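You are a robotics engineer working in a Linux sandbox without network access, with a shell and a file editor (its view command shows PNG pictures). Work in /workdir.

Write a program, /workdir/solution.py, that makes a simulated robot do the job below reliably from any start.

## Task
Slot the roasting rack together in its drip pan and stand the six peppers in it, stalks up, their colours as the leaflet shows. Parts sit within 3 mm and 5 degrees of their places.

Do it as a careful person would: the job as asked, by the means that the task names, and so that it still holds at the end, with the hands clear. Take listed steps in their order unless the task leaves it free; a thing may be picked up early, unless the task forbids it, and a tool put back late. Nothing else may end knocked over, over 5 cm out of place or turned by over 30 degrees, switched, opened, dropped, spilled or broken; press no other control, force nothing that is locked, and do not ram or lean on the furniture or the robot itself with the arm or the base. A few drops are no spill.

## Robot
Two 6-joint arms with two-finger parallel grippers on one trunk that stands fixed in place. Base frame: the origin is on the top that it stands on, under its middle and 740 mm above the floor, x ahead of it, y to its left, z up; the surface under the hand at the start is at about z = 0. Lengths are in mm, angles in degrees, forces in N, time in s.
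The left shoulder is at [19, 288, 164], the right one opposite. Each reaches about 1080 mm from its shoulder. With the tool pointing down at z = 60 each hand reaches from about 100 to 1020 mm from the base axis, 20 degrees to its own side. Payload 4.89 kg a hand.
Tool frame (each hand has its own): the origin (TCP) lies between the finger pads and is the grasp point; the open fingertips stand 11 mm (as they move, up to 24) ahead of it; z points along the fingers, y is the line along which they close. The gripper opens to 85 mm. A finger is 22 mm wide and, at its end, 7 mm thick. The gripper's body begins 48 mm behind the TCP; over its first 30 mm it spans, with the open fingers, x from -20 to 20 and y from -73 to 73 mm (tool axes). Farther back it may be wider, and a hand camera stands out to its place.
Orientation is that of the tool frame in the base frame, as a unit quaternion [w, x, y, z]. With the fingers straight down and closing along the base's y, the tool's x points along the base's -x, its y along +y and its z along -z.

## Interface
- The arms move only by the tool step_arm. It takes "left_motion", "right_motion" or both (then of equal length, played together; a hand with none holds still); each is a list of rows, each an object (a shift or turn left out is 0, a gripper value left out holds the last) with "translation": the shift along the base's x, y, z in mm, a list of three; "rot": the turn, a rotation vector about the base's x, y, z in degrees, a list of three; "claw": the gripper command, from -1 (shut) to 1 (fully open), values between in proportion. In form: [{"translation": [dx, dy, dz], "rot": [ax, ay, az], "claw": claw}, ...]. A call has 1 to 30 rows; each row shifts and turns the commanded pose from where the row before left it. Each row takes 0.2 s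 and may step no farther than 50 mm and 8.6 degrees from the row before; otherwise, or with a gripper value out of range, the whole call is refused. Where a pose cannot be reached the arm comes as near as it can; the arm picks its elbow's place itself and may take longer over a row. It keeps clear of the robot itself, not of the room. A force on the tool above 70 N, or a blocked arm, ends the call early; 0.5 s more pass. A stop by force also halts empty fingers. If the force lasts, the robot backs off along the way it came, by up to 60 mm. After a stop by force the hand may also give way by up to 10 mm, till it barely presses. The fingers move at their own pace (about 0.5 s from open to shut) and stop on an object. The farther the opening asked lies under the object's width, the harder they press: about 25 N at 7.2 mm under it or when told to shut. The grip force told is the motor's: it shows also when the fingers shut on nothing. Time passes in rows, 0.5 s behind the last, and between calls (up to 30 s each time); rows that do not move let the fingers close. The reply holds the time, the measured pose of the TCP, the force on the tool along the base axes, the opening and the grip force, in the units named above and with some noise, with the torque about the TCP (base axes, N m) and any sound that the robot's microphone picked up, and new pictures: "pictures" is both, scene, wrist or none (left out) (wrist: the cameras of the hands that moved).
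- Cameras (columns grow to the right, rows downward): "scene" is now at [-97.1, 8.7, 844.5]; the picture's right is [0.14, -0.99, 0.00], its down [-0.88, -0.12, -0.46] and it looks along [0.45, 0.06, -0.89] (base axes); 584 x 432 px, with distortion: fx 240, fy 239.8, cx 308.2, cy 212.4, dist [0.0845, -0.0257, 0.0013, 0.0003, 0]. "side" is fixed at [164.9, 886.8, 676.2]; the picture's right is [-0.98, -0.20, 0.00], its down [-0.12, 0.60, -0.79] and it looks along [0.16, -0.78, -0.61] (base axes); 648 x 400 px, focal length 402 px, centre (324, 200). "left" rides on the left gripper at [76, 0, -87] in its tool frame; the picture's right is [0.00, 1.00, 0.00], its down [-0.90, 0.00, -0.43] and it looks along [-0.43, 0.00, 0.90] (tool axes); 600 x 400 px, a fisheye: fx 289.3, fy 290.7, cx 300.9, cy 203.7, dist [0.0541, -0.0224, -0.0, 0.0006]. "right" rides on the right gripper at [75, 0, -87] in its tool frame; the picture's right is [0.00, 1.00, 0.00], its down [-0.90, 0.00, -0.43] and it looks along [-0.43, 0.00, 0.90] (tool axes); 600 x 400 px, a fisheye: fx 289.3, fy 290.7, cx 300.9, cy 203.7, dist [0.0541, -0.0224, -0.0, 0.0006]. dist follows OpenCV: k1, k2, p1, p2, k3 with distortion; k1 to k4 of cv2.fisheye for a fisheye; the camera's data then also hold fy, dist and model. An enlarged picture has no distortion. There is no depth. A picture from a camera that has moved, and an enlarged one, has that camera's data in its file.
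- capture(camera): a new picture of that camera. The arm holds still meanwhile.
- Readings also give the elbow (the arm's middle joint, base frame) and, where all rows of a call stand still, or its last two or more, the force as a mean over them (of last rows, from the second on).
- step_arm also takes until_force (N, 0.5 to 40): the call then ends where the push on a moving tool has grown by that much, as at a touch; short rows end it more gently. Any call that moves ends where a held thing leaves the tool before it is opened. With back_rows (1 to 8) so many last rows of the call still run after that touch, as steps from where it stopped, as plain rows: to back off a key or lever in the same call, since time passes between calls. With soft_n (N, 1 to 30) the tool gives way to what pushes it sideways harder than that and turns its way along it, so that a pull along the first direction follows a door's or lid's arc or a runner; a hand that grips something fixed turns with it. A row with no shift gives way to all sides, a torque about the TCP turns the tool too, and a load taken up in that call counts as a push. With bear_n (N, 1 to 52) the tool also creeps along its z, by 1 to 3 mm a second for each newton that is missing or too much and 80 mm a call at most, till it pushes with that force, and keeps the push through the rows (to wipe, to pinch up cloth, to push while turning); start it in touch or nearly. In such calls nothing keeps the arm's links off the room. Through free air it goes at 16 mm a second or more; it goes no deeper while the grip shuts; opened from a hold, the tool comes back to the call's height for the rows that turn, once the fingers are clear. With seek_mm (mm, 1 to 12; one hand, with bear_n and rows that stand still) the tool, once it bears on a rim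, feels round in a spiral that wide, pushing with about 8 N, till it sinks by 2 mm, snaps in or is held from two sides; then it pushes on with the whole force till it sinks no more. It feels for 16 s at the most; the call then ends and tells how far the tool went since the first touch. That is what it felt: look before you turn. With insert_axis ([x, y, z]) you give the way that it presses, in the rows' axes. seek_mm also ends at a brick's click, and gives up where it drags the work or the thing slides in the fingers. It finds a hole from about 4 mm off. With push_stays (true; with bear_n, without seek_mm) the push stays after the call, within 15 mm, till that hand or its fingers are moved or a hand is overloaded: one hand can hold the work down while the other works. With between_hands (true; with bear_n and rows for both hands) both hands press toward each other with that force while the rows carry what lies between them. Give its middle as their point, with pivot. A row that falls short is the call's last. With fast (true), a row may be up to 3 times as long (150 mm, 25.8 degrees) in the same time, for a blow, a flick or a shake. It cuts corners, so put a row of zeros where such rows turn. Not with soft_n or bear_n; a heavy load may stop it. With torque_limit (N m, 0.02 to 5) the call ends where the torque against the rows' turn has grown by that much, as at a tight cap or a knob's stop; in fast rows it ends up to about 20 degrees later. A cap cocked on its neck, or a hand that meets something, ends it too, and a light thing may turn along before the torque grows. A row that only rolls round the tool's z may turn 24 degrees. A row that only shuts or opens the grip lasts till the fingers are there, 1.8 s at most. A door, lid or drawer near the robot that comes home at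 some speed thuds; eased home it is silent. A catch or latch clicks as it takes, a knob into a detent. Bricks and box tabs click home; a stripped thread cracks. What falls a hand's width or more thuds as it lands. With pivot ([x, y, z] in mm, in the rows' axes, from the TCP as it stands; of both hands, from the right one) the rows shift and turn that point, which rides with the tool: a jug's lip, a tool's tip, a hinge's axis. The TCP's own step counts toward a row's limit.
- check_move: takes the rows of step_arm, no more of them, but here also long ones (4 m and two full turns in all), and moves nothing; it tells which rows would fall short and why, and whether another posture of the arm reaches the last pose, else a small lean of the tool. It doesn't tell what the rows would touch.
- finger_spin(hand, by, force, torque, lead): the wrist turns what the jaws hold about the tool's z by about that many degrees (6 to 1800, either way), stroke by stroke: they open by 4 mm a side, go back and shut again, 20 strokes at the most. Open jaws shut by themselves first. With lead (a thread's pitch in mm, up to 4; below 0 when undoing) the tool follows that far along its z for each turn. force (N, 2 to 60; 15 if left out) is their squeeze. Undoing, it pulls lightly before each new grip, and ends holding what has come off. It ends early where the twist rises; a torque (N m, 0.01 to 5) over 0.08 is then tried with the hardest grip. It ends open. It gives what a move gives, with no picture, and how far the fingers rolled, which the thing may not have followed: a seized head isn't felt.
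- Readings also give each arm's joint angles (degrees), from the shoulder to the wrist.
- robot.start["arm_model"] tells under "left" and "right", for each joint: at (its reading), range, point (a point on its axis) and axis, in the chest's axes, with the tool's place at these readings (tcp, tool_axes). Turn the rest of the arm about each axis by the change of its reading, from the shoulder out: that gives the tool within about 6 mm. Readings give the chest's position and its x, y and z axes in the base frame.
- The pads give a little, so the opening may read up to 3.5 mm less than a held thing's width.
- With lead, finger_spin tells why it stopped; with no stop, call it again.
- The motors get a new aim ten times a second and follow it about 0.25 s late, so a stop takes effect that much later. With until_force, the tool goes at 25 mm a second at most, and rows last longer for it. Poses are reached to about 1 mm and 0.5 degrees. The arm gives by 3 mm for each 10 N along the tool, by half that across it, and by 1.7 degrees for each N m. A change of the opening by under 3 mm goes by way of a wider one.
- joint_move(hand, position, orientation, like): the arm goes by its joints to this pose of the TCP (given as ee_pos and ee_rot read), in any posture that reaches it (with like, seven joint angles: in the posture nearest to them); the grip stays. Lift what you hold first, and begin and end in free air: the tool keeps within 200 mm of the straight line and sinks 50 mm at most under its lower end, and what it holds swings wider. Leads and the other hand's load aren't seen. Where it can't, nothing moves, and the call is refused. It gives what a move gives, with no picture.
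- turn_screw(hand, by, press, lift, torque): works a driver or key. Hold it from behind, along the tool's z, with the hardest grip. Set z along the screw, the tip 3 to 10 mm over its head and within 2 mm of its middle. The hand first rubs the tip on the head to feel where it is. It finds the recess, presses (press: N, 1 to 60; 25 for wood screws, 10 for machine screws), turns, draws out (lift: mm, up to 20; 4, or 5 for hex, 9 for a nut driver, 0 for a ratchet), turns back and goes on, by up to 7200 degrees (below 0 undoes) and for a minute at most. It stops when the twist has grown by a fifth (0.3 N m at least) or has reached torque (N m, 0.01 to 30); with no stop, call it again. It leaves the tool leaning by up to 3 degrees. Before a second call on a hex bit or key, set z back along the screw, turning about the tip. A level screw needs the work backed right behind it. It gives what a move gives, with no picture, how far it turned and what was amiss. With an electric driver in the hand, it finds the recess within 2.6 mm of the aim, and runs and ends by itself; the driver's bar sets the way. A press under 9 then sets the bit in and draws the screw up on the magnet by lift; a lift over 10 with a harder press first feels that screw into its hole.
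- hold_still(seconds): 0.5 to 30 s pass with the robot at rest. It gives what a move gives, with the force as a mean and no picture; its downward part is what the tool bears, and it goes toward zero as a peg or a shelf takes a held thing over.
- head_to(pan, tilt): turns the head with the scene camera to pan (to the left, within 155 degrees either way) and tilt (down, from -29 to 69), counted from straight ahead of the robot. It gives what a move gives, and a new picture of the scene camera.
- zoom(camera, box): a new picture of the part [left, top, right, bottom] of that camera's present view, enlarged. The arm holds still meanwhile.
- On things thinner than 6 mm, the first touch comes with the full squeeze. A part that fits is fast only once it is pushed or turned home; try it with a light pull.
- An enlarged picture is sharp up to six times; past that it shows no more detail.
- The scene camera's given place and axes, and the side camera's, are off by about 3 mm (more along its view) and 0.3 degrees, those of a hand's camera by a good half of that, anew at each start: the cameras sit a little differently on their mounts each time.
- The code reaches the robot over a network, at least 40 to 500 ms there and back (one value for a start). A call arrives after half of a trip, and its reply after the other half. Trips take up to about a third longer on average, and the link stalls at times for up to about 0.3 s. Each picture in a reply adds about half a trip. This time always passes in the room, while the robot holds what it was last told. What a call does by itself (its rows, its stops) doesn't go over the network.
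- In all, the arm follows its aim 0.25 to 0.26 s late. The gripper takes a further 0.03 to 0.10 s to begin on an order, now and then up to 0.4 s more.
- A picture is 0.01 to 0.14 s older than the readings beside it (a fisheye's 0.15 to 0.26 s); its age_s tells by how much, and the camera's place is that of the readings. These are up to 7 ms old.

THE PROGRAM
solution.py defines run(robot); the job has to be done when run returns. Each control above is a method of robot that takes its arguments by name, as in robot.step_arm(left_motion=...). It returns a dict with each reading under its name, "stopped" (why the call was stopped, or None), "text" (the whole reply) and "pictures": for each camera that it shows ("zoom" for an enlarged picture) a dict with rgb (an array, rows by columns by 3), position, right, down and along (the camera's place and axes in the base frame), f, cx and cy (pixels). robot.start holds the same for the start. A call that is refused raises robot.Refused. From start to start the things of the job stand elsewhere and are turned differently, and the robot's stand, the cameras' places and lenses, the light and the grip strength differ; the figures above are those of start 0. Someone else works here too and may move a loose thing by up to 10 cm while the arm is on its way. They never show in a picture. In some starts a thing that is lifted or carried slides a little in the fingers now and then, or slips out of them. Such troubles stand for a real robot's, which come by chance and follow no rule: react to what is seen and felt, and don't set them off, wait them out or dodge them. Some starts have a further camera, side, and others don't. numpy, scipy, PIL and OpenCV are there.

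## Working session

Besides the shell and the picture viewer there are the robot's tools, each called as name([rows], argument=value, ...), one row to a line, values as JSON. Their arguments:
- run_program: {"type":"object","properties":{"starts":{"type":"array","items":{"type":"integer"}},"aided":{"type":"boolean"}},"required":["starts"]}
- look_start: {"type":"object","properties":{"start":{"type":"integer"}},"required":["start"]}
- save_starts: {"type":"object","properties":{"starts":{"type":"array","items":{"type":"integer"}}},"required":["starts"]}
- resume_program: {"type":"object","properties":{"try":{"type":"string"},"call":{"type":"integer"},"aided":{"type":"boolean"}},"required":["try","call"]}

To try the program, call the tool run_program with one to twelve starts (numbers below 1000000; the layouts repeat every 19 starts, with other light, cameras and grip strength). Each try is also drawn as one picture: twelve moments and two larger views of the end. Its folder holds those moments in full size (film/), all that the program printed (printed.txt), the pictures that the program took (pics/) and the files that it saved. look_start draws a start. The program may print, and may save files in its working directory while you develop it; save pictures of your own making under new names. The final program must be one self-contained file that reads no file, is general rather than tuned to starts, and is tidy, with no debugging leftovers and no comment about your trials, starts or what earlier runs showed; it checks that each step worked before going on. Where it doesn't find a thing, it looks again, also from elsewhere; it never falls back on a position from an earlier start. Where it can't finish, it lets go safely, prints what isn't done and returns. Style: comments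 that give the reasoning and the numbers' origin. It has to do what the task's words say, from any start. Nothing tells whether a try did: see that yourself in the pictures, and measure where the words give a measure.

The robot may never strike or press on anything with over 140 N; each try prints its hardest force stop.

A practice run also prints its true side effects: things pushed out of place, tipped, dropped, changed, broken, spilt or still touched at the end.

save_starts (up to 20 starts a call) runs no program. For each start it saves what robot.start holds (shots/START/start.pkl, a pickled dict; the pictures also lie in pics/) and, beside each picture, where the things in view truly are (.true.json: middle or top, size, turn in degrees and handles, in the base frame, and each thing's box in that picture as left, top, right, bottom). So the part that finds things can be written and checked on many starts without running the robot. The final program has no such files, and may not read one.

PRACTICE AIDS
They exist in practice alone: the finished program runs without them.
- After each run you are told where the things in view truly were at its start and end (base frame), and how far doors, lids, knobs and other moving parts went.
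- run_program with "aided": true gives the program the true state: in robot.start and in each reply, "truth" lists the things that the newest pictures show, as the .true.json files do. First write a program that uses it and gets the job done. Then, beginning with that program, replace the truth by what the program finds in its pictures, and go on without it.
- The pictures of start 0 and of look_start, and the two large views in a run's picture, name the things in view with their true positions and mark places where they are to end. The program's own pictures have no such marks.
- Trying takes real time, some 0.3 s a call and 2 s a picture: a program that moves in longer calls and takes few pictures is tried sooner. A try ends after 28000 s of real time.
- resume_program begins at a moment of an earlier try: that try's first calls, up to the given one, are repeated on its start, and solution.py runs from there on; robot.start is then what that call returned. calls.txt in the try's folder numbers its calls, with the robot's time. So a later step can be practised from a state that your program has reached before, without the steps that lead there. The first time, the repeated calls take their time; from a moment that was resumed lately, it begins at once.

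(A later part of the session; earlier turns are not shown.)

```bash
cd /workdir && cat src/50_vision.py src/40_parts.py
```

```text
# --------------------------------------------------------------------------------------------
# Seeing: a thing's pose is found by laying the edges of its shape on the edges in pictures.
# --------------------------------------------------------------------------------------------

GAMMA = 1.5  # from pixel values to light; with it, bright and dark things measure their true size
# The share of a contour that lies on edges: chance gives up to 0.4, a clear view 0.6 and more.
UNLIKELY, LIKELY, SURE = 0.3, 0.45, 0.55


def sample(image, places):
    """The image's values between its pixels; the places may have any leading shape."""
    flat = places.reshape(-1, 2).astype(np.float32)
    padded = np.pad(flat, ((0, -len(flat) % 512), (0, 0))).reshape(-1, 512, 2)
    values = cv2.remap(image, padded, None, cv2.INTER_LINEAR, borderMode=cv2.BORDER_REPLICATE)
    return values.reshape(-1, image.shape[2])[:len(flat)].reshape(*places.shape[:-1], -1)


class Picture:
    def __init__(self, data, robot_balls, mount):
        """robot_balls: the robot as it then stood; mount: the correction of the camera's pose."""
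        # A lens blurs light, not pixel values: edges are found in light, or dark things look small.
        self.light = cv2.GaussianBlur((data["rgb"].astype(np.float32) / 255) ** GAMMA, (0, 0), 0.6)
        self.rgb = 255 * self.light ** (1 / GAMMA)
        self.stated = frame(data["position"], data["along"], data["right"])
        self.correct(mount)
        self.focal = np.array([data["f"], data.get("fy", data["f"])])
        self.centre = np.array([data["cx"], data["cy"]]) - 0.5
        # The lens, as a table from a ray's angle off the axis to its distance from the centre.
        self.angles = np.radians(np.arange(0, 72, 0.25))
        if data.get("model") == "fisheye":
            ideal, terms = self.angles, data["dist"]
            self.centre -= 0.2
        else:
            ideal, terms = np.tan(self.angles), data.get("dist", [0, 0])[:2]
        self.radii = ideal * (1 + sum(k * ideal ** (2 * n + 2) for n, k in enumerate(terms)))
        last = self.radii.argmax() + 1
        self.angles, self.radii = self.angles[:last], self.radii[:last]
        # The ball that stands for the camera itself hides nothing.
        apart_from_eye = np.linalg.norm(robot_balls[:, :3] - self.eye, axis=1) > robot_balls[:, 3] + 3
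        self.robot_balls = robot_balls[apart_from_eye]

    def correct(self, mount):
        """slack is the spread of the pose: as stated for the cameras, or a fifth once measured."""
        self.pose = self.stated if mount is None else self.stated @ mount
        self.slack = np.repeat([2.0, 0.3] if mount is None else [0.4, 0.07], 3)

    @property
    def eye(self):
        return self.pose[:3, 3]

    def project(self, points):
        local = (points - self.eye) @ self.pose[:3, :3]
        off_axis = np.hypot(local[..., 0], local[..., 1]) + 1e-9
        radius = np.interp(np.arctan2(off_axis, local[..., 2]), self.angles, self.radii, right=9.0)
        return self.centre + local[..., :2] * (radius / off_axis)[..., None] * self.focal

    def rays(self, pixels):
        flat = (pixels - self.centre) / self.focal
        angle = np.interp(np.linalg.norm(flat, axis=-1), self.radii, self.angles)[..., None]
        return np.concatenate([unit(flat) * np.sin(angle), np.cos(angle)], -1) @ self.pose[:3, :3].T

    def on_plane(self, pixels, height):
        """Where the rays through the pixels meet a level plane."""
        rays = self.rays(pixels)
        return self.eye + rays * ((height - self.eye[2]) / np.minimum(rays[..., 2], -1e-3))[..., None]

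    def shows(self, points, boxes):
        """Which points lie in the picture, hidden neither by the robot nor by the boxes."""
        pixels = self.project(points)
        size = np.array(self.rgb.shape[1::-1])
        seen = np.all((pixels > 4) & (pixels < size - 5), 1)
        seen &= unit(points - self.eye) @ self.pose[:3, 2] > np.cos(np.radians(56))
        seen[seen] = ~behind_balls(self.eye, points[seen], self.robot_balls)
        seen[seen] = ~hidden(self.eye, points[seen], [(pose, half - 0.5) for pose, half in boxes])
        return seen


def behind_balls(eye, points, balls):
    centres, reach = balls[:, :3] - eye, np.linalg.norm(points - eye, axis=1)[:, None]
    along = unit(points - eye) @ centres.T
    nearest = np.clip(along, 0, reach)
    return ((centres ** 2).sum(1) - 2 * nearest * along + nearest ** 2 < (balls[:, 3] + 0.5) ** 2).any(1)


def visible_contour(picture, part, pose, boxes):
    """The contour of a thing and of what sits in it, as far as the picture shows it."""
    members = [(part, pose)] + [(rider, pose @ rider.seat) for rider in part.riders]
    points, direction, out, tinted, tints = map(np.concatenate, zip(*[
        (*found, np.tile(member.tint, (len(found[0]), 1)))
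        for member, at in members for found in [contour(member.kind, at, picture.eye)]]))
    seen = picture.shows(points, boxes)
    seen &= np.linalg.norm(np.cross(unit(points - picture.eye), direction), axis=1) > 0.3
    for member, at in members:
        for own in member.boxes(at):  # a thing's own boxes hide only what does not lie on them
            seen[seen] = ~hidden(picture.eye, points[seen], [own]) | (box_distance(points[seen], [own]) < 2.5)
    return points[seen], direction[seen], out[seen], tinted[seen], tints[seen]


def find_edges(picture, part, pose, boxes, reach):
    """Looks for edges across the thing's contour, up to reach mm to either side.

    For each contour point: how far a small motion of the thing (a shift and a turn about its
    middle, along the base's axes) takes it across its edge, the distances to the six best edges
    there, and how well each of them fits (0 to 1). Distances are in mm at the point."""
    points, direction, out, tinted, tints = visible_contour(picture, part, pose, boxes)
    if not len(points):
        return np.zeros((0, 6)), np.zeros((0, 6)), np.zeros((0, 6)), np.zeros(0), tinted
    across = unit(np.cross(points - picture.eye, direction))
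    across *= np.where((across * out).sum(1) < 0, -1, 1)[:, None]
    pixels = picture.project(points)
    tangent = picture.project(points + direction) - pixels
    normal = unit(tangent) @ [[0, 1], [-1, 0]]
    scale = ((picture.project(points + across) - pixels) * normal).sum(1)  # pixels for 1 mm
    normal, scale = normal * np.sign(scale)[:, None], np.abs(scale)
    steps = np.arange(-int(reach * np.median(scale)) - 5, int(reach * np.median(scale)) + 6)
    places = (pixels[:, None, None] + steps[:, None, None] * normal[:, None, None]
              + np.array([-1.2, 0.0, 1.2])[:, None] * tangent[:, None, None])
    light = sample(picture.light, places).mean(2)
    level = (ndimage.maximum_filter1d(light, 9, 1) + ndimage.minimum_filter1d(light, 9, 1)) / 2 + 0.003
    slope = np.gradient(light, axis=1) * 255 / GAMMA * level ** (1 / GAMMA - 1)  # in pixel values
    strength = np.linalg.norm(slope, axis=2)
    fall = np.maximum(-(slope * tints[:, None]).sum(2), 0.0)
    strength = np.where(tinted[:, None], 0.3 * strength + fall, strength)
    low, middle, high = strength[:, :-2], strength[:, 1:-1], strength[:, 2:]
    # Grain and shading change by up to some 4 levels a pixel; an edge also stands out from them.
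    sharp = np.maximum(middle - ndimage.uniform_filter1d(ndimage.minimum_filter1d(middle, 7), 3), 0)
    weight = sharp ** 2 / (sharp ** 2 + 4.0 ** 2) * (middle >= low) * (middle > high)
    weight *= np.where(tinted[:, None], 0.35 + 0.65 * fall[:, 1:-1] / (fall[:, 1:-1] + 2.0), 0.7)
    place = steps[1:-1] + 0.5 * (high - low) / np.maximum(2 * middle - low - high, 1e-3)
    best = np.argsort(-weight, 1)[:, :6]
    lever = np.radians(np.cross(points - part.middle(pose), across))
    return (np.hstack([across, lever]), np.take_along_axis(place, best, 1) / scale[:, None],
            np.take_along_axis(weight, best, 1), 1 / scale, tinted)


def nudged(part, pose, motion):
    """The pose after a shift and a turn about the thing's middle."""
    return shift(*motion[:3]) @ about(part.middle(pose), turn(*motion[3:])) @ pose


def freedom(axes, shifts, turns, lever=(0.0, 0.0, 0.0)):
    """Columns of motions that a thing may have made: one spread along or about each of the axes.

    lever leads from the point that it turns about to its middle."""
    columns = np.kron(np.eye(2), axes[:3, :3]) * np.concatenate([shifts, turns])
    columns[:3] += np.radians(np.cross(columns[3:].T, lever)).T
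    return columns[:, np.abs(columns).sum(0) > 0]


def best_match(levers, places, weights, width, random):
    """The motion, in spreads, that lays most contour points on edges: a search that narrows."""
    cell = width / 2
    grid = np.arange(-np.abs(places[weights > 0]).max(initial=1) - 4 * width, 0, cell)
    grid = np.arange(-len(grid), len(grid) + 1) * cell
    stiffness = levers.T @ levers / len(levers)
    size, rows = levers.shape[1], np.arange(len(levers)) * len(grid)
    crowd = random.normal(size=(2000, size)) * random.uniform(0, 1, (2000, 1)) ** 0.5
    for blur in width * np.array([2.5, 1.8, 1.3, 1.0, 1.0]):
        table = (weights[..., None] * np.exp(-0.5 * ((grid - places[..., None]) / blur) ** 2)).max(1)
        # Where edges lie thick, meeting one says little.
        table -= ndimage.uniform_filter1d(table, 2 * int(5 * blur / cell) + 1)
        cells = np.clip((crowd @ levers.T - grid[0]) / cell + 0.5, 0, len(grid) - 1).astype(int)
        score = table.ravel()[cells + rows].sum(1) - 0.5 * (crowd ** 2).sum(1)
        elite = crowd[np.argsort(-score)[:60]]
        spread = np.linalg.cholesky(np.linalg.inv(stiffness / blur ** 2 + 4 * np.eye(size)))
        steps = random.normal(size=(900, size)) * random.uniform(0.1, 1, (900, 1)) @ spread.T
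        crowd = np.vstack([elite, np.repeat(elite, 15, 0) + steps])
    return elite[0]


def camera_effect(picture, middle):
    """How a thing seems to move when the camera shifts along and turns about its own axes."""
    axes = picture.pose[:3, :3]
    swing = np.radians(np.cross(axes.T, middle - picture.eye)).T
    return -np.block([[axes, swing], [0 * axes, axes]])


class Fit:
    """A thing's pose as it fits the pictures best, starting from a guess.

    seen: how many points of its contour are in view; support: the share that lies on edges."""

    def __init__(self, part, guess, free, pictures, boxes):
        random = np.random.default_rng(0)
        self.pose, self.support, self.seen, self.errors = guess, 0.0, 0, np.zeros((len(pictures), 6))
        if not pictures:
            return
        radius = max(np.linalg.norm(half) for _, half in part.boxes(guess))
        reach = min(2.5 * (np.abs(free[:3]).max() + np.radians(np.abs(free[3:]).max()) * radius / 2), 35)
        # The unknowns, in spreads: the thing's motions, then each picture's own error.
        own = free.shape[1]
        total = np.zeros(own + 6 * len(pictures))
        for stage in range(4):
            found = [find_edges(p, part, self.pose, boxes, reach if stage < 2 else 2.5) for p in pictures]
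            levers, places, weights, pixel, tinted = map(np.concatenate, zip(*found))
            if len(levers) < 12:
                return
            width = np.hypot(0.35, 0.6 * pixel)  # the shapes are good to about a third of a mm
            moves = np.hstack([levers @ free, linalg.block_diag(*[
                edges[0] @ camera_effect(p, part.middle(self.pose)) * p.slack
                for p, edges in zip(pictures, found)])])
            places = places + (moves[:, :own] @ total[:own])[:, None]  # counted from the guess
            before = total[:own].copy()
            if stage < 2:
                pick = slice(None, None, 1 + len(levers) // 400)
                total[:own] = best_match(moves[pick, :own], places[pick], weights[pick],
                                         max(np.median(width), reach / 30), random)
                total[own:] = 0.0
            for widen in (2.0, 1.5, 1.0, 1.0, 1.0):
                match = weights * np.exp(-0.5 * ((places - (moves @ total)[:, None]) / (widen * width[:, None])) ** 2)
                place, match = places[np.arange(len(places)), match.argmax(1)], match.max(1)
                trust = match / width ** 2 / 4  # neighbours share their errors: four count as one
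                normal = moves.T * trust @ moves + np.eye(len(total))
                total = np.linalg.solve(normal, moves.T @ (trust * place))
            self.pose = nudged(part, self.pose, free @ (total[:own] - before))
        self.seen = len(match)
        # Edges without a tint to go by weigh 0.7 at best, and are met by chance more often.
        self.support = np.average(match / np.where(tinted, 1.0, 0.7), weights=np.where(tinted, 1.0, 0.4))
        self.errors = total[own:].reshape(-1, 6)
        self.information = levers.T * trust @ levers
        self.pull = levers.T @ (trust * (place - moves[:, :own] @ total[:own]))

    @property
    def good(self):
        return self.support > LIKELY and self.seen > 30

    def align(self, pictures):
        """Takes the errors that the fit found out of its pictures, for measuring against the thing."""
        for picture, error in zip(pictures, self.errors * [p.slack for p in pictures]):
            picture.pose = picture.pose @ shift(*error[:3]) @ turn(*error[3:])
            picture.slack = picture.slack / 2


def calibrate(pan, views, boxes):
    """Corrects the hand cameras' poses, and the pan's, so that all views of the pan agree.

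    views: each camera's pictures. Returns the corrections and the fewest views that any rests on."""
    # The pan may lie anywhere on the table; a hand camera sits off by some 2 mm and 0.2 degrees.
    spreads = np.array([30.0, 30.0, 10.0] + [2.0, 2.0, 2.0, 0.2, 0.2, 0.2] * len(views))
    total, mounts = np.zeros(len(spreads)), [np.eye(4) for _ in views]
    for slack in (4.0, 1.5, 1.0):
        normal, pull, used = np.diag(spreads ** -2), -total / spreads ** 2, [0] * len(views)
        for k, pictures in enumerate(views):
            for picture in pictures:
                picture.correct(mounts[k])
                fit = Fit(pan, pan.pose, freedom(pan.pose, [slack] * 3, [0.4, 0.4, slack / 3]), [picture], boxes)
                if fit.support < 0.5:
                    continue
                seen = np.concatenate([pan.middle(fit.pose) - pan.middle(), difference(pan.pose, fit.pose)[1]])
                effect = np.zeros((6, len(spreads)))
                effect[[0, 1, 5], [0, 1, 2]] = 1
                effect[:, 3 + 6 * k:9 + 6 * k] = camera_effect(picture, pan.middle())
                normal += effect.T @ fit.information @ effect
                pull += effect.T @ (fit.information @ seen + fit.pull)
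                used[k] += 1
        step = np.linalg.solve(normal, pull)
        total += step
        pan.move_to(moved(pan.pose, [step[0], step[1], 0.0], step[2] * UP))
        mounts = [shift(*error[:3]) @ turn(*error[3:]) for error in total[3:].reshape(-1, 6)]
    return mounts, min(used)


# --------------------------------------------------------------------------------------------
# The parts, as measured in enlarged hand-camera pictures. Each has its origin in the middle of
# its underside, x along its length and z up; a pepper has it at its tip, with z to the stalk.
# --------------------------------------------------------------------------------------------

SHEET = 4.0  # thickness of the ends and rails
PAN_FLOOR, SOCKET_TOP, SOCKET_X = 5.0, 25.0, 95.0
END_SHOULDER, END_HEIGHT, NOTCH_Y = 60.0, 82.0, 54.0
RAIL_HEIGHT = 32.0
RACK_TOP = PAN_FLOOR + END_SHOULDER  # ends and rails are flush here and carry the plate
PLATE_THICKNESS, FIN_TOP = 3.0, 28.0
HOLES = [(x, y) for y in (32.0, -32.0) for x in (-56.0, 0.0, 56.0)]
HOLE_RADIUS = 14.9
BOARD_TOP = 10.0
COLOURS = ("red", "yellow", "green")
# A pepper's radius along its axis, from the tip to the calyx.
PEPPER_Z = np.array([0.0, 2.0, 5.0, 10.0, 18.0, 26.0, 38.0, 48.0, 58.0, 64.0, 70.0, 74.0, 76.0])
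PEPPER_RADIUS = np.array([0.5, 3.5, 5.7, 7.9, 10.0, 11.6, 13.0, 14.2, 15.5, 16.0, 15.3, 13.0, 9.0])
PEPPER_SEAT = 48.5  # where it is as wide as a hole

SOLIDS = {
    "pan": [((-125, 125), (-85, 85), (0, PAN_FLOOR))]
    + [((-125, 125), (s * 80, s * 85), (0, 12.5)) for s in (-1, 1)]
    + [((s * 120, s * 125), (-85, 85), (0, 12.5)) for s in (-1, 1)]
    + [((s * 87.5, s * 102.5), (t * 32, t * 73.5), (0, SOCKET_TOP)) for s in (-1, 1) for t in (-1, 1)],
    "end": [((-68, 68), (-2, 2), (0, END_SHOULDER)), ((-16, 16), (-2, 2), (END_SHOULDER, END_HEIGHT))],
    "rail": [((-110, 110), (-2, 2), (0, RAIL_HEIGHT))],
    "plate": [((-108, 108), (-64, 64), (0, PLATE_THICKNESS)), ((-24, 24), (-3, 3), (0, FIN_TOP))],
    "pepper": [((-9, 9), (-9, 9), (0, 20)), ((-13, 13), (-13, 13), (20, 48)),
               ((-15, 15), (-15, 15), (48, 76)), ((-4, 4), (-4, 4), (76, 94))],
    "pepper board": [((-135, 135), (-125, 125), (0, BOARD_TOP))]
    + [((-39, 135), (s * 120, s * 125), (0, 17.5)) for s in (-1, 1)]
    + [((x, x + 5), (-125, 125), (0, 17.5)) for x in (-39, 130)]
    + [((x - 9, x + 9), (-50, 50), (0, 24)) for x in (-115, -68)],
    "rack board": [((-125, 125), (-125, 125), (0, BOARD_TOP))]
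    + [((-60, 60), (y - 9, y + 9), (0, 22)) for y in (-100, -52)],
    # The leaning sheet with its stand as a flight of steps, and the wall behind it.
    "leaflet": [((-212, 212), (z / 2, 195), (z, z + 45)) for z in range(0, 270, 45)]
    + [((-1500, 1500), (195, 400), (0, 1500))],
}
MIDDLES = {"pan": 5.0, "end": 41.0, "rail": 16.0, "plate": 3.0, "pepper": 47.5}
SHEET_OF_LEAFLET = turn(x=63)  # A3, with x to its right and y to its top

# Where the parts belong, in the pan's frame.
SEATS = {"end": [shift(x, 0, PAN_FLOOR) @ turn(z=90) for x in (-SOCKET_X, SOCKET_X)],
         "rail": [shift(0, y, RACK_TOP - RAIL_HEIGHT) for y in (NOTCH_Y, -NOTCH_Y)],
         "plate": [shift(z=RACK_TOP)],
         "pepper": [shift(*hole, RACK_TOP + PLATE_THICKNESS - PEPPER_SEAT) for hole in HOLES]}
# The opening asked for when gripping. Steel takes the full 25 N; a pepper, 31.5 mm wide, gets 19.
SQUEEZE = {"end": 0.0, "rail": 0.0, "plate": 0.0, "pepper": 26.0}
# How far above its seat a part can first touch the rack on its way down.
ENTRY = {"end": SOCKET_TOP - PAN_FLOOR, "rail": RAIL_HEIGHT, "plate": END_HEIGHT - END_SHOULDER,
         "pepper": PEPPER_SEAT}
HOVER = 30.0  # more than that, while it is not yet known how far it has slid in the fingers


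class Part:
    def __init__(self, kind, colour=None):
        self.kind, self.colour = kind, colour
        self.name = f"{colour} {kind}" if colour else kind
        self.tint = TINTS[colour or kind]
        self.pose = None  # while it is not known where it is
        self.last_seen = None
        self.seat = None  # its pose in the pan's frame, once it sits there
        self.riders = []  # the parts that sit in it

    def move_to(self, pose):
        self.pose = pose
        for rider in self.riders:
            rider.pose = pose @ rider.seat

    def lose(self):
        self.last_seen = self.pose
        for part in [self] + self.riders:
            part.pose = None

    def boxes(self, pose=None):
        return [box(self.pose if pose is None else pose, *spans) for spans in SOLIDS[self.kind]]

    def middle(self, pose=None):
        return apply(self.pose if pose is None else pose, [0, 0, MIDDLES.get(self.kind, 0.0)])

    def alike(self, pose):
        """The poses that look the same as this one. A lying pepper's first has its x axis up."""
        if self.kind != "pepper":
            return [pose, pose @ turn(z=180)]
        level = frame(pose[:3, 3], pose[:3, 2], UP if lean(pose) > 30 else [1, 0, 0])
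        return [level @ turn(z=roll) for roll in range(0, 360, 20)]

    def nearest(self, wanted, pose=None):
        """The look-alike of the wanted pose that takes the least turning."""
        pose = self.pose if pose is None else pose
        if self.kind == "pepper":
            return frame(wanted[:3, 3], wanted[:3, 2], pose[:3, 0])
        return min(self.alike(wanted), key=lambda same: apart(pose, same)[1])

    def within(self, wanted, distance, angle, pose=None):
        """Whether its middle is that near to where it is wanted, and it is turned no more."""
        pose = self.pose if pose is None else pose
        return (np.linalg.norm(self.middle(pose) - self.middle(wanted)) <= distance
                and apart(pose, self.nearest(wanted, pose))[1] <= angle)

    def balls(self):
        """The part as balls (x, y, z, radius) in its own frame, for when it is carried."""
        if self.kind == "pepper":
            heights = np.array([6.0, 14.0, 24.0, 36.0, 48.0, 62.0])
            radii = np.interp(heights, PEPPER_Z, PEPPER_RADIUS)
            return np.array([(0, 0, z, r) for z, r in zip(heights, radii)] + [(0, 0, 88, 6)])
        spans = SOLIDS[self.kind][0]
        axes = [np.linspace(low + 1.5, high - 1.5, int(np.ceil((high - low) / 16)) + (high - low > 5))
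                for low, high in spans]
        return np.array([(*point, 1.5) for point in itertools.product(*axes)])
```

```bash
cd /workdir && cat src/10_geom.py src/30_hand.py src/45_shapes.py src/55_search.py
```

```text
import contextlib
import functools
import itertools
from typing import NamedTuple

import cv2
import numpy as np
from scipy import linalg, ndimage
from scipy.spatial.transform import Rotation

# --------------------------------------------------------------------------------------------
# Poses. Lengths are in mm and angles in degrees; a pose is a 4 x 4 matrix.
# --------------------------------------------------------------------------------------------

UP = np.array([0.0, 0.0, 1.0])
DOWN = np.diag([-1.0, 1.0, -1.0, 1.0])  # fingers straight down, closing along y


def shift(x=0.0, y=0.0, z=0.0):
    pose = np.eye(4)
    pose[:3, 3] = x, y, z
    return pose


def turn(x=0.0, y=0.0, z=0.0):
    pose = np.eye(4)
    pose[:3, :3] = cv2.Rodrigues(np.radians([x, y, z]))[0]
    return pose


def inverse(pose):
    back = np.eye(4)
    back[:3, :3] = pose[:3, :3].T
    back[:3, 3] = -pose[:3, :3].T @ pose[:3, 3]
    return back


def apply(pose, points):
    return np.asarray(points, float) @ pose[:3, :3].T + pose[:3, 3]


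def unit(vector):
    vector = np.asarray(vector, float)
    return vector / np.maximum(np.linalg.norm(vector, axis=-1, keepdims=True), 1e-9)


def frame(origin, z_axis, x_hint):
    """The pose with this z axis whose x axis comes nearest to the hint."""
    z_axis = unit(z_axis)
    y_axis = unit(np.cross(z_axis, x_hint))
    pose = shift(*origin)
    pose[:3, :3] = np.stack([np.cross(y_axis, z_axis), y_axis, z_axis], 1)
    return pose


def difference(start, end):
    """The shift and the rotation vector, along the base's axes, from one pose to another."""
    rotation = Rotation.from_matrix(end[:3, :3] @ start[:3, :3].T)
    return end[:3, 3] - start[:3, 3], rotation.as_rotvec(degrees=True)


def apart(start, end):
    """The distance and the angle between two poses."""
    step, spin = difference(start, end)
    return float(np.linalg.norm(step)), float(np.linalg.norm(spin))


def moved(pose, step, spin=(0.0, 0.0, 0.0)):
    """The pose shifted along the base's axes and turned about its own origin."""
    new = turn(*spin) @ pose
    new[:3, 3] = pose[:3, 3] + step
    return new


def raised(pose, height):
    return shift(z=height) @ pose


def backed(pose, distance):
    """A tool pose drawn back along its own axis."""
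    return pose @ shift(z=-distance)


def about(point, rotation):
    return shift(*point) @ rotation @ shift(*-np.asarray(point, float))


def line(start, end, step_mm, step_deg):
    """Evenly spaced poses after start, up to and including end."""
    step, spin = difference(start, end)
    count = int(np.ceil(max(np.linalg.norm(step) / step_mm, np.linalg.norm(spin) / step_deg, 1e-6)))
    return [moved(start, step * k / count, spin * k / count) for k in range(1, count + 1)]


def heading(pose):
    return float(np.degrees(np.arctan2(pose[1, 0], pose[0, 0])))


def lean(pose):
    """How far the pose's z axis is from pointing straight up."""
    return float(np.degrees(np.arccos(np.clip(pose[2, 2], -1.0, 1.0))))


def box(pose, x, y, z):
    """A solid box, given by its spans in the frame of pose, as (centre pose, half sizes)."""
    spans = np.array([x, y, z], float)
    return pose @ shift(*spans.mean(1)), np.abs(spans[:, 1] - spans[:, 0]) / 2


def box_distance(points, boxes):
    """The signed distance from each point to the nearest of the boxes."""
    nearest = np.full(points.shape[:-1], 1e4)
    for pose, half in boxes:
        out = np.abs((points - pose[:3, 3]) @ pose[:3, :3]) - half
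        inside = np.minimum(out.max(-1), 0.0)
        nearest = np.minimum(nearest, np.linalg.norm(np.maximum(out, 0.0), axis=-1) + inside)
    return nearest


def ground(points, boxes):
    """The height of whatever is uppermost at each point's place: a box's top, or the table."""
    height = np.zeros(len(points))
    for pose, half in boxes:
        extent = np.abs(pose[:3, :3]) @ half
        level = np.column_stack([points[:, :2], np.full(len(points), pose[2, 3])])
        over = box_distance(level, [(pose, half)]) < 1.0
        height[over] = np.maximum(height[over], pose[2, 3] + extent[2])
    return height


def hidden(eye, points, boxes):
    """Which of the points one of the boxes hides from the eye."""
    blocked = np.zeros(len(points), bool)
    for pose, half in boxes:
        origin = (eye - pose[:3, 3]) @ pose[:3, :3]
        ray = (points - eye) @ pose[:3, :3]
        ray[np.abs(ray) < 1e-9] = 1e-9
        low, high = (-half - origin) / ray, (half - origin) / ray
        enter, leave = np.minimum(low, high).max(1), np.maximum(low, high).min(1)
        blocked |= (enter < leave) & (enter < 1.0) & (leave > 0.0)
    return blocked


# --------------------------------------------------------------------------------------------
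# Moving one hand
# --------------------------------------------------------------------------------------------

class Setback(Exception):
    """A step did not work out; the caller looks again and tries anew."""


class NoWay(Setback):
    """No clear way was found for an arm, which has not moved."""


NO_LOAD = np.zeros((0, 4))
APPROACH = 50.0  # the straight way in to a grasp, and out again
TALLEST = 115.0  # the filled rack, with its stalks


class Hand:
    def __init__(self, robot, side):
        self.robot, self.side = robot, side
        self.other = None
        self.part, self.grip = None, None  # what it holds, and the tool's pose in that thing's frame
        self.mount = None  # from the camera's stated pose to its true one, once that is measured
        self.note(robot.start)
        self.aim = self.pose  # the commanded pose, from which the rows of the next call count

    def note(self, reply):
        w, x, y, z = reply[self.side + "_ee_rot"]
        self.pose = shift(*reply[self.side + "_ee_pos"])
        self.pose[:3, :3] = Rotation.from_quat([x, y, z, w]).as_matrix()
        self.joints = np.delete(np.array(reply[self.side + "_joint angles"], float), 2)
        self.opening = float(np.clip(reply[self.side + "_width"], 0, FULL_OPENING))
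        if self.part:
            self.part.pose = self.pose @ inverse(self.grip)

    @property
    def load(self):
        return carried(inverse(self.grip), self.part.balls) if self.part else NO_LOAD

    @property
    def loose(self):
        """The opening that lets go of what it holds, with little room taken."""
        return min(max(self.opening + 7.5, 24.0), FULL_OPENING)

    def feels_part(self):
        """Whether something keeps the fingers from closing as far as they were told to."""
        return self.opening > SQUEEZE[self.part.kind] + 1.5

    def play(self, poses, opening=None, **options):
        """Moves through the poses, one to a row. Returns whether a touch ended it early."""
        for first in range(0, len(poses), 30):
            some = poses[first:first + 30]
            steps = [difference(a, b) for a, b in zip([self.aim] + some, some)]
            rows = [{"translation": step.tolist(), "rot": spin.tolist()} for step, spin in steps]
            if opening is not None:
                rows[0]["claw"] = float(np.clip(2 * opening / FULL_OPENING - 1, -1, 1))
            try:
                reply = self.robot.step_arm(**{self.side + "_motion": rows}, **options)
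            except self.robot.Refused as refusal:
                raise Setback(f"a move of the {self.side} hand was refused: {refusal}") from refusal
            self.note(reply)
            self.other.note(reply)
            distance, angle = apart(self.pose, some[-1])
            stopped = reply["stopped"] or ("it fell short" if distance > 8 or angle > 4 else None)
            self.aim = self.pose if stopped else some[-1]
            for hand in (self, self.other):
                if hand.part and not hand.feels_part():
                    raise Setback(f"the {hand.part.name} has slipped out of the {hand.side} hand")
            if stopped and "until_force" in options and reply["stopped"]:
                return True
            if stopped:
                raise Setback(f"the {self.side} hand was stopped: {stopped}")
        return False

    def rest(self):
        """A picture is up to 0.26 s old and the arm lags as much, so it has to stand first."""
        self.play([self.aim] * 2)

    def set_opening(self, opening):
        self.play([self.aim] * 4, opening)

    def go(self, goal, step=15.0):
        """A straight move through free air."""
        self.play(line(self.aim, goal, step, step / 5) + [goal])

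    def feel(self, goal, force, step):
        """A straight move that ends at a touch; returns whether it did.

        The stop comes 0.3 s late and the arm gives 0.3 mm a newton, so that each mm of a row's
        step adds some 5 N. Below 4 N the readings' noise passes for a touch."""
        return self.play(line(self.aim, goal, step, step), until_force=force)

    def creep(self, way, goal, distances):
        """Feels its way through way(goal, distance), taking out its error; returns whether it touched.

        Friction leaves the hand up to 1.5 mm off, to a side that depends on how it last moved. So
        the error is measured while it keeps going one way, and not at rest, where it would wind up."""
        self.go(way(goal, distances[0]), 7.0)
        step, spin = np.zeros((2, 3))
        for distance in distances[1:]:
            wanted = way(goal, distance)
            if self.feel(moved(wanted, step, spin), 8.0, 3.0):
                return True
            step, spin = (step, spin) + 0.8 * np.array(difference(self.pose, wanted))
        return False

    def let_go(self):
        """Eases the grip first, so that the part settles between the pads, and then backs off."""
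        self.part, openings = None, (self.opening + 5, self.loose)
        for opening in openings:
            self.set_opening(opening)
        self.go(backed(self.aim, APPROACH), 12.0)

    def rise(self, boxes):
        """Backs empty fingers out from among things, and goes up over all that is on the table."""
        if not self.part and self.clearance(self.joints[None], boxes, 12.0, self.opening)[0] < 0:
            ways = [(backed, raised)] * 2
        else:
            ways = []
        lowest = carried(self.aim, np.vstack([gripper_balls(round(self.opening)), self.load]))[:, 2].min()
        ways += [(raised, backed)] * int(np.ceil((TALLEST + 20 - lowest) / 25))
        for choice in ways:
            goals = [goal for goal in (way(self.aim, 25.0) for way in choice)
                     if self.reaches([goal], [], self.opening, other=self.other.joints) > -4]
            if not goals or self.feel(goals[0], 15.0, 5.0):
                return

    def clearance(self, joints, boxes, margin, opening, load=NO_LOAD, other=None):
        """The room that is left, beyond the margins, at each row of joint angles."""
        poses, capsules = skeleton(self.side, joints)
        others = skeleton(self.other.side, self.other.joints if other is None else other)[1]
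        balls = np.vstack([gripper_balls(round(opening)), load])
        room = np.minimum(body_clearance(capsules, others),
                          room_clearance(poses, capsules, balls, boxes) - margin)
        return np.minimum(room, load_clearance(poses, capsules, others, load)) if len(load) else room

    def reaches(self, poses, boxes, opening, load=NO_LOAD, other=PARKED):
        """The least clearance along straight moves through the poses; below 0 it can't be done."""
        if np.isnan(solve_all(self.side, poses)).any():
            return -np.inf
        joints = solve_all(self.side, sum((line(a, b, 12.0, 6.0) for a, b in zip(poses, poses[1:])), poses[:1]))
        if not np.all(np.abs(np.diff(joints, axis=0)) < 30):
            return -np.inf
        return float(self.clearance(joints, boxes, 0.0, opening, load, other).min())

    def travel(self, goal, boxes, opening=None):
        """Goes to this pose on a way that keeps 15 mm off everything."""
        joints, load = solve_all(self.side, [goal])[0], self.load
        opening = self.opening if opening is None else opening
        # Near things the fingers stay as they are; they change where there is room for it.
        widest = max(self.opening, opening)
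        roomy = self.clearance(self.joints[None], boxes, 5.0, widest)[0] > 0
        on_way = self.opening if self.part or (opening > self.opening and not roomy) else opening
        path = np.isfinite(joints).all() and find_path(
            self.joints, joints, lambda q: self.clearance(q, boxes, 15.0, on_way, load))
        if not path:
            raise NoWay(f"there is no clear way for the {self.side} arm")
        fine = np.vstack([joint_steps(a, b, 0.5) for a, b in zip(path, path[1:])])
        # Rows of at most 45 mm and 8 degrees; with a load, slower and with a gentle start and end.
        pace = 0.6 if self.part else 1.0
        poses, last = [], self.aim
        for pose in skeleton(self.side, fine)[0]:
            step = pose[:3, 3] - last[:3, 3]
            angle = np.degrees(np.arccos(np.clip((np.sum(pose[:3, :3] * last[:3, :3]) - 1) / 2, -1, 1)))
            ease = min(1.0, 0.4 + 0.3 * len(poses), 0.4 + np.linalg.norm(goal[:3, 3] - pose[:3, 3]) / 80)
            if max(np.linalg.norm(step) / 38, angle / 7) >= pace * ease:
                poses += line(last, pose, 48.0, 8.4)
                last = pose
        self.play(poses + line(last, goal, 48.0, 8.4) + [goal] * 3, None if self.part else on_way)
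        if not self.part and abs(self.opening - opening) > 2:
            self.set_opening(opening)


def mirrored(half):
    """An outline from its right half, which runs upward; the whole runs anticlockwise."""
    return half + [(-x, y) for x, y in half[::-1]]


def rounded(half_x, half_y, radius, steps=3):
    """The outline of a rectangle with round corners, anticlockwise."""
    return [(sx * (half_x - radius) + radius * np.cos(a), sy * (half_y - radius) + radius * np.sin(a))
            for k, (sx, sy) in enumerate([(1, 1), (-1, 1), (-1, -1), (1, -1)])
            for a in np.linspace(k, k + 1, steps + 1) * np.pi / 2]


def along_outline(outline, spacing):
    """Points along an outline with their directions. Short sides count for more, being rare."""
    corners = np.array([(x, y, 0.0) for x, y in outline])
    for a, b in zip(corners, np.roll(corners, -1, 0)):
        length = np.linalg.norm(b - a)
        count = int(round(length / (spacing if length > 40 else spacing / 2)))
        for share in (np.arange(count) + 0.5) / max(count, 1):
            yield a + share * (b - a), (b - a) / length


def prism(outline, low, high, pose=np.eye(4)):
    """Samples of the edges of an extruded outline: point, direction and the two faces' normals."""
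    rows = []
    for point, direction in along_outline(outline, 6.0):
        out = np.cross(direction, UP)
        rows += [(point + high * UP, direction, out, UP), (point + low * UP, direction, out, -UP)]
    corners = np.array([(x, y, 0.0) for x, y in outline])
    sides = unit(np.roll(corners, -1, 0) - corners)
    for corner, before, after in zip(corners, np.roll(sides, 1, 0), sides):
        if np.cross(before, after)[2] > 0.55:
            for z in np.linspace(low, high, max(2, int((high - low) / 4)) + 2)[1:-1]:
                rows.append((corner + z * UP, UP, np.cross(before, UP), np.cross(after, UP)))
    rows = np.array(rows) @ pose[:3, :3].T
    rows[:, 0] += pose[:3, 3]
    return rows


def plate_edges():
    circle = [(np.cos(a), -np.sin(a)) for a in np.radians(np.arange(0, 360, 22.5))]
    outlines = [rounded(108, 64, 4.0, 1)]
    outlines += [np.array(circle) * HOLE_RADIUS / 0.981 + hole for hole in HOLES]
    outlines += [[(x - 3, -16.75), (x - 3, 16.75), (x + 3, 16.75), (x + 3, -16.75)] for x in (-95, 95)]
    fin = prism([(24, -3), (24, 3), (-24, 3), (-24, -3)], PLATE_THICKNESS, FIN_TOP)
    return np.concatenate([prism(outline, 0, PLATE_THICKNESS) for outline in outlines]
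                          + [fin[fin[:, 0, 2] > PLATE_THICKNESS + 1]])


def board_edges(kind):
    """The upper edges of a board and of the walls and holders on it."""
    rows = np.concatenate([prism([(x1, y0), (x1, y1), (x0, y1), (x0, y0)], 0, top)
                           for (x0, x1), (y0, y1), (_, top) in
                           (map(sorted, spans) for spans in SOLIDS[kind])])
    covered = box_distance(rows[:, 0] + UP - rows[:, 2], [box(np.eye(4), *s) for s in SOLIDS[kind]]) < 0
    return rows[(rows[:, 3, 2] > 0.9) & ~covered][::2]


def leaflet_edges():
    rows = [(point, direction, unit(np.cross(direction, UP) - 20 * UP), UP)
            for point, direction in along_outline([(210, 0), (210, 297), (-210, 297), (-210, 0)], 10.0)]
    return np.array(rows) @ SHEET_OF_LEAFLET[:3, :3].T


def pepper_skin():
    """Samples of a pepper's surface: point and normal."""
    heights = np.concatenate([np.arange(0.7, 6, 1.0), np.arange(7, 66, 2.5), np.arange(66, 74, 1.5)])
    radius, above, below = (np.interp(heights + dz, PEPPER_Z, PEPPER_RADIUS) for dz in (0, 0.7, -0.7))
    return np.array([((r * c, r * s, z), unit([c, s, -slope]))
                     for z, r, slope in zip(heights, radius, (above - below) / 1.4)
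                     for c, s in zip(np.cos(RING), np.sin(RING))])


def rim_skin():
    """Samples of the upper, outer quarter of the pan's rolled rim: point and normal."""
    rows = []
    for point, direction in along_outline(rounded(123.1, 83.1, 10.2), 6.0):
        for angle in np.radians(np.arange(-5, 90, 5)):
            normal = np.cross(direction, UP) * np.cos(angle) + UP * np.sin(angle)
            rows.append((point + 11.3 * UP + 2.0 * normal, normal))
    return np.array(rows)


RING = np.radians(np.arange(0, 360, 5))
STANDING = turn(x=90)
EDGES = {
    "end": prism(mirrored([(67, 0), (68, 3), (68, 60), (58.5, 60), (56.5, 58), (56.5, 44), (51.5, 44),
                           (51.5, 58), (49.5, 60), (16, 60), (16, 74), (11, 82)]), -2, 2, STANDING),
    "rail": prism(mirrored([(90.6, 0), (92.6, 3), (92.6, 16), (97.4, 16), (97.4, 3), (99.4, 0),
                            (110, 0), (110, 32)]), -2, 2, STANDING),
    "plate": plate_edges(),
    "pepper board": board_edges("pepper board"),
    "rack board": board_edges("rack board"),
    "leaflet": leaflet_edges(),
}
SKINS = {"pepper": pepper_skin(), "pan": rim_skin()}
# Mixes of red, green and blue in which each thing is brighter than the wood and all else round it.
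# Steel mirrors the wood in its upright faces, so its mix holds only for faces that look up.
STEEL = ("end", "rail", "plate")
TINTS = {"pan": (-0.8, 0.0, 0.9), "red": (0.45, -0.9, 0.0), "green": (-0.7, 0.85, -0.2),
         "yellow": (0.0, 0.45, -0.9), "pepper board": (0.2, 0.6, 0.0), "rack board": (0.2, 0.6, 0.0),
         "leaflet": (-0.2, 0.0, 0.8)} | dict.fromkeys(STEEL, (-0.4, 0.0, 1.0))


def contour(kind, pose, eye):
    """The places where a thing shows an edge to the eye, in the base frame.

    Returns the points, the edge's direction, the way out of the thing, and whether the thing's
    tint is to be seen on the inside."""
    local_eye, up = apply(inverse(pose), eye), pose[2, :3]
    if kind in SKINS:
        points, out = SKINS[kind].transpose(1, 0, 2)
        sight = unit(local_eye - points)
        keep = np.abs((out * sight).sum(1)) < np.sin(RING[1] / 2)
        points, out = points[keep], out[keep]
        direction, tinted = unit(np.cross(out, sight[keep])), np.ones(len(points), bool)
    else:
        points, direction = EDGES[kind][:, 0], EDGES[kind][:, 1]
        normals = EDGES[kind][:, 2:]
        facing = (normals * unit(local_eye - points)[:, None]).sum(2) > 0.06
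        # Of the faces in view the more upward one counts as the inside.
        rank = np.where(facing, normals @ up, -2.0)
        inner = rank.argmax(1)
        inside, other = normals[np.arange(len(points)), inner], normals[np.arange(len(points)), 1 - inner]
        out = unit(other - inside * (other * inside).sum(1, keepdims=True))
        tinted = (rank.min(1) < 0.6) & ((rank.max(1) > 0.6) | (kind not in STEEL))
        keep = facing.any(1)
        points, direction, out, tinted = points[keep], direction[keep], out[keep], tinted[keep]
    return apply(pose, points), direction @ pose[:3, :3].T, out @ pose[:3, :3].T, tinted


def tint_map(picture, tint, height, boxes):
    """The picture in one tint, with NaN wherever the level plane at this height is hidden."""
    size = picture.rgb.shape[1::-1]
    coarse = np.stack(np.meshgrid(*(np.arange(2, n, 4) for n in size)), -1)
    open_view = picture.shows(picture.on_plane(coarse.reshape(-1, 2), height), boxes)
    mask = cv2.resize(open_view.reshape(coarse.shape[:2]).astype(np.uint8), size, interpolation=cv2.INTER_NEAREST)
    return np.where(mask, picture.rgb @ np.float32(tint), np.float32(np.nan))


def search(part, rest, pictures, boxes, area, count):
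    """Rough poses in which the thing, lying as in rest, would explain edges in the pictures.

    Each trial lays one point of its outline on one edge pixel, which fixes place and heading;
    the rest of the outline then votes. area is a box that the thing's middle has to be in."""
    random = np.random.default_rng(0)
    points, _, out, tinted = contour(part.kind, rest, part.middle(rest) + 3000 * UP)
    points = points - part.middle(rest) * [1, 1, 0]
    choice = random.permutation(np.flatnonzero(tinted & (np.abs(out[:, 2]) < 0.9)))[:72]
    # Places in the plane are complex numbers here, so that a turn is a product.
    outline, heights = points[choice, :2] @ [1, 1j], points[choice, 2]
    out = unit(out[choice, :2]) @ [1, 1j]
    maps = [tint_map(picture, part.tint, heights.min(), boxes) for picture in pictures]

    def votes(places, turns, some):
        total = np.zeros(len(places))
        for picture, image in zip(pictures, maps):
            sides = places[:, None, None] + turns[:, None, None] * (outline[some] + out[some] * [[-2.0], [3.5]])
            sides = np.stack([sides.real, sides.imag, np.broadcast_to(heights[some], sides.shape)], -1)
            values = sample(image[..., None], np.clip(picture.project(sides), 0, 2000))[..., 0]
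            contrast = np.nan_to_num(values[:, 0] - values[:, 1])
            total += (contrast / np.hypot(contrast, 15.0)).mean(1)
        return total * (box_distance(np.stack([places.real, places.imag, 0 * total], 1), [area]) <= 0)

    places, turns = [], []
    for picture, image in zip(pictures, maps):
        slope = np.stack(np.gradient(ndimage.gaussian_filter(image, 1.2))[::-1], -1)
        steep = np.nan_to_num(np.linalg.norm(slope, axis=2))
        rows, columns = np.nonzero((steep > 2.5) & (steep > 0.8 * ndimage.maximum_filter(steep, 3)))
        pixels = np.stack([columns, rows], 1)
        pixels = pixels[box_distance(picture.on_plane(pixels, heights.mean()) * [1, 1, 0], [area]) < np.abs(outline).max()]
        if not len(pixels):
            continue
        pixels = pixels[random.integers(len(pixels), size=24000 // len(pictures))]
        which = random.integers(len(outline), size=len(pixels))
        along = unit(slope[pixels[:, 1], pixels[:, 0]]) @ [[0, 1], [-1, 0]]
        here, there = (picture.on_plane(p, heights[which])[:, :2] @ [1, 1j] for p in (pixels, pixels + along))
        turns.append(np.exp(1j * np.angle(-1j * (there - here) / out[which])))
        places.append(here - turns[-1] * outline[which])
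    if not places:
        return []
    places, turns = np.concatenate(places), np.concatenate(turns)
    best = np.argsort(-votes(places, turns, slice(18)))[:500]
    places, turns = places[best], turns[best]
    score = votes(places, turns, slice(None))
    # The better ones climb: small random steps are kept where they win votes.
    for step in np.geomspace(6.0, 1.2, 14):
        best = np.argsort(-score)[:max(120, len(score) * 2 // 3)]
        places, turns, score = places[best], turns[best], score[best]
        noise = random.normal(size=(3, len(best))) * step * (random.uniform(size=(3, len(best))) < 0.5)
        new = places + turns * (noise[0] + 1j * noise[1]), turns * np.exp(1j * noise[2] / np.abs(outline).max())
        gain = np.maximum(votes(*new, slice(None)) - score, 0)
        places, turns, score = np.where(gain, new[0], places), np.where(gain, new[1], turns), score + gain
    found = []
    while len(found) < count and score.max() > 0.15:
        k = score.argmax()
        found.append(shift(places[k].real, places[k].imag) @ turn(z=np.angle(turns[k], deg=True))
                     @ shift(*-part.middle(rest)[:2]) @ rest)
        same_way = np.abs(np.angle((turns / turns[k]) ** (1 if part.colour else 2))) < 0.8
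        score[(np.abs(places - places[k]) < 25) & same_way] = 0
    return found


def colour_of(rgb):
    """The name of a pepper's colour, by hue; wood lies between red and yellow."""
    hue, saturation, _ = cv2.cvtColor(np.float32(rgb).reshape(1, 1, 3), cv2.COLOR_RGB2HSV).ravel()
    if saturation < 0.3:
        return None
    if hue < 17 or hue > 335:
        return "red"
    if 36 < hue < 62 and saturation > 0.6:
        return "yellow"
    return "green" if 68 < hue < 170 else None


def has_its_colour(part, pose, pictures, boxes):
    points = apply(pose, [(0, 0, z) for z in range(30, 70, 5)]) + 8 * UP
    if lean(pose) < 45:  # of a standing pepper only the shoulders show
        points = apply(pose, [(13 * np.cos(a), 13 * np.sin(a), 73) for a in RING[::6]])
    names = [colour_of(rgb) for picture in pictures
             for rgb in sample(picture.rgb, picture.project(points))[picture.shows(points, boxes)]]
    return names.count(part.colour) > 0.4 * len(names)


def read_colours(picture, leaflet):
    """The colours in the leaflet's view from above, in the order of HOLES, or None.

    That view fills the sheet's lower right corner; it is straightened out at a pixel a mm."""
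    x, y = np.meshgrid(np.arange(55.0, 205.0), np.arange(115.0, 5.0, -1))
    points = apply(leaflet.pose @ SHEET_OF_LEAFLET, np.stack([x, y, 0 * x], -1))
    panel = sample(picture.rgb, picture.project(points))
    panel *= 200 / np.percentile(panel.reshape(-1, 3), 92, axis=0)  # the paper is white
    coloured = ndimage.binary_opening(panel.max(2) - panel.min(2) > 0.3 * panel.max(2) + 8, iterations=2)
    labels, count = ndimage.label(coloured)
    dots = [(x[dot].mean(), y[dot].mean(), colour_of(np.median(panel[dot], 0)))
            for dot in (labels == k + 1 for k in range(count))
            if 60 < dot.sum() < 500 and np.ptp(x[dot]) < 26 and np.ptp(y[dot]) < 26]
    if len(dots) != 6:
        return None
    dots.sort(key=lambda dot: -dot[1])
    colours = [dot[2] for row in (dots[:3], dots[3:]) for dot in sorted(row, key=lambda dot: dot[0])]
    return colours if all(colours.count(name) == 2 for name in COLOURS) else None
```

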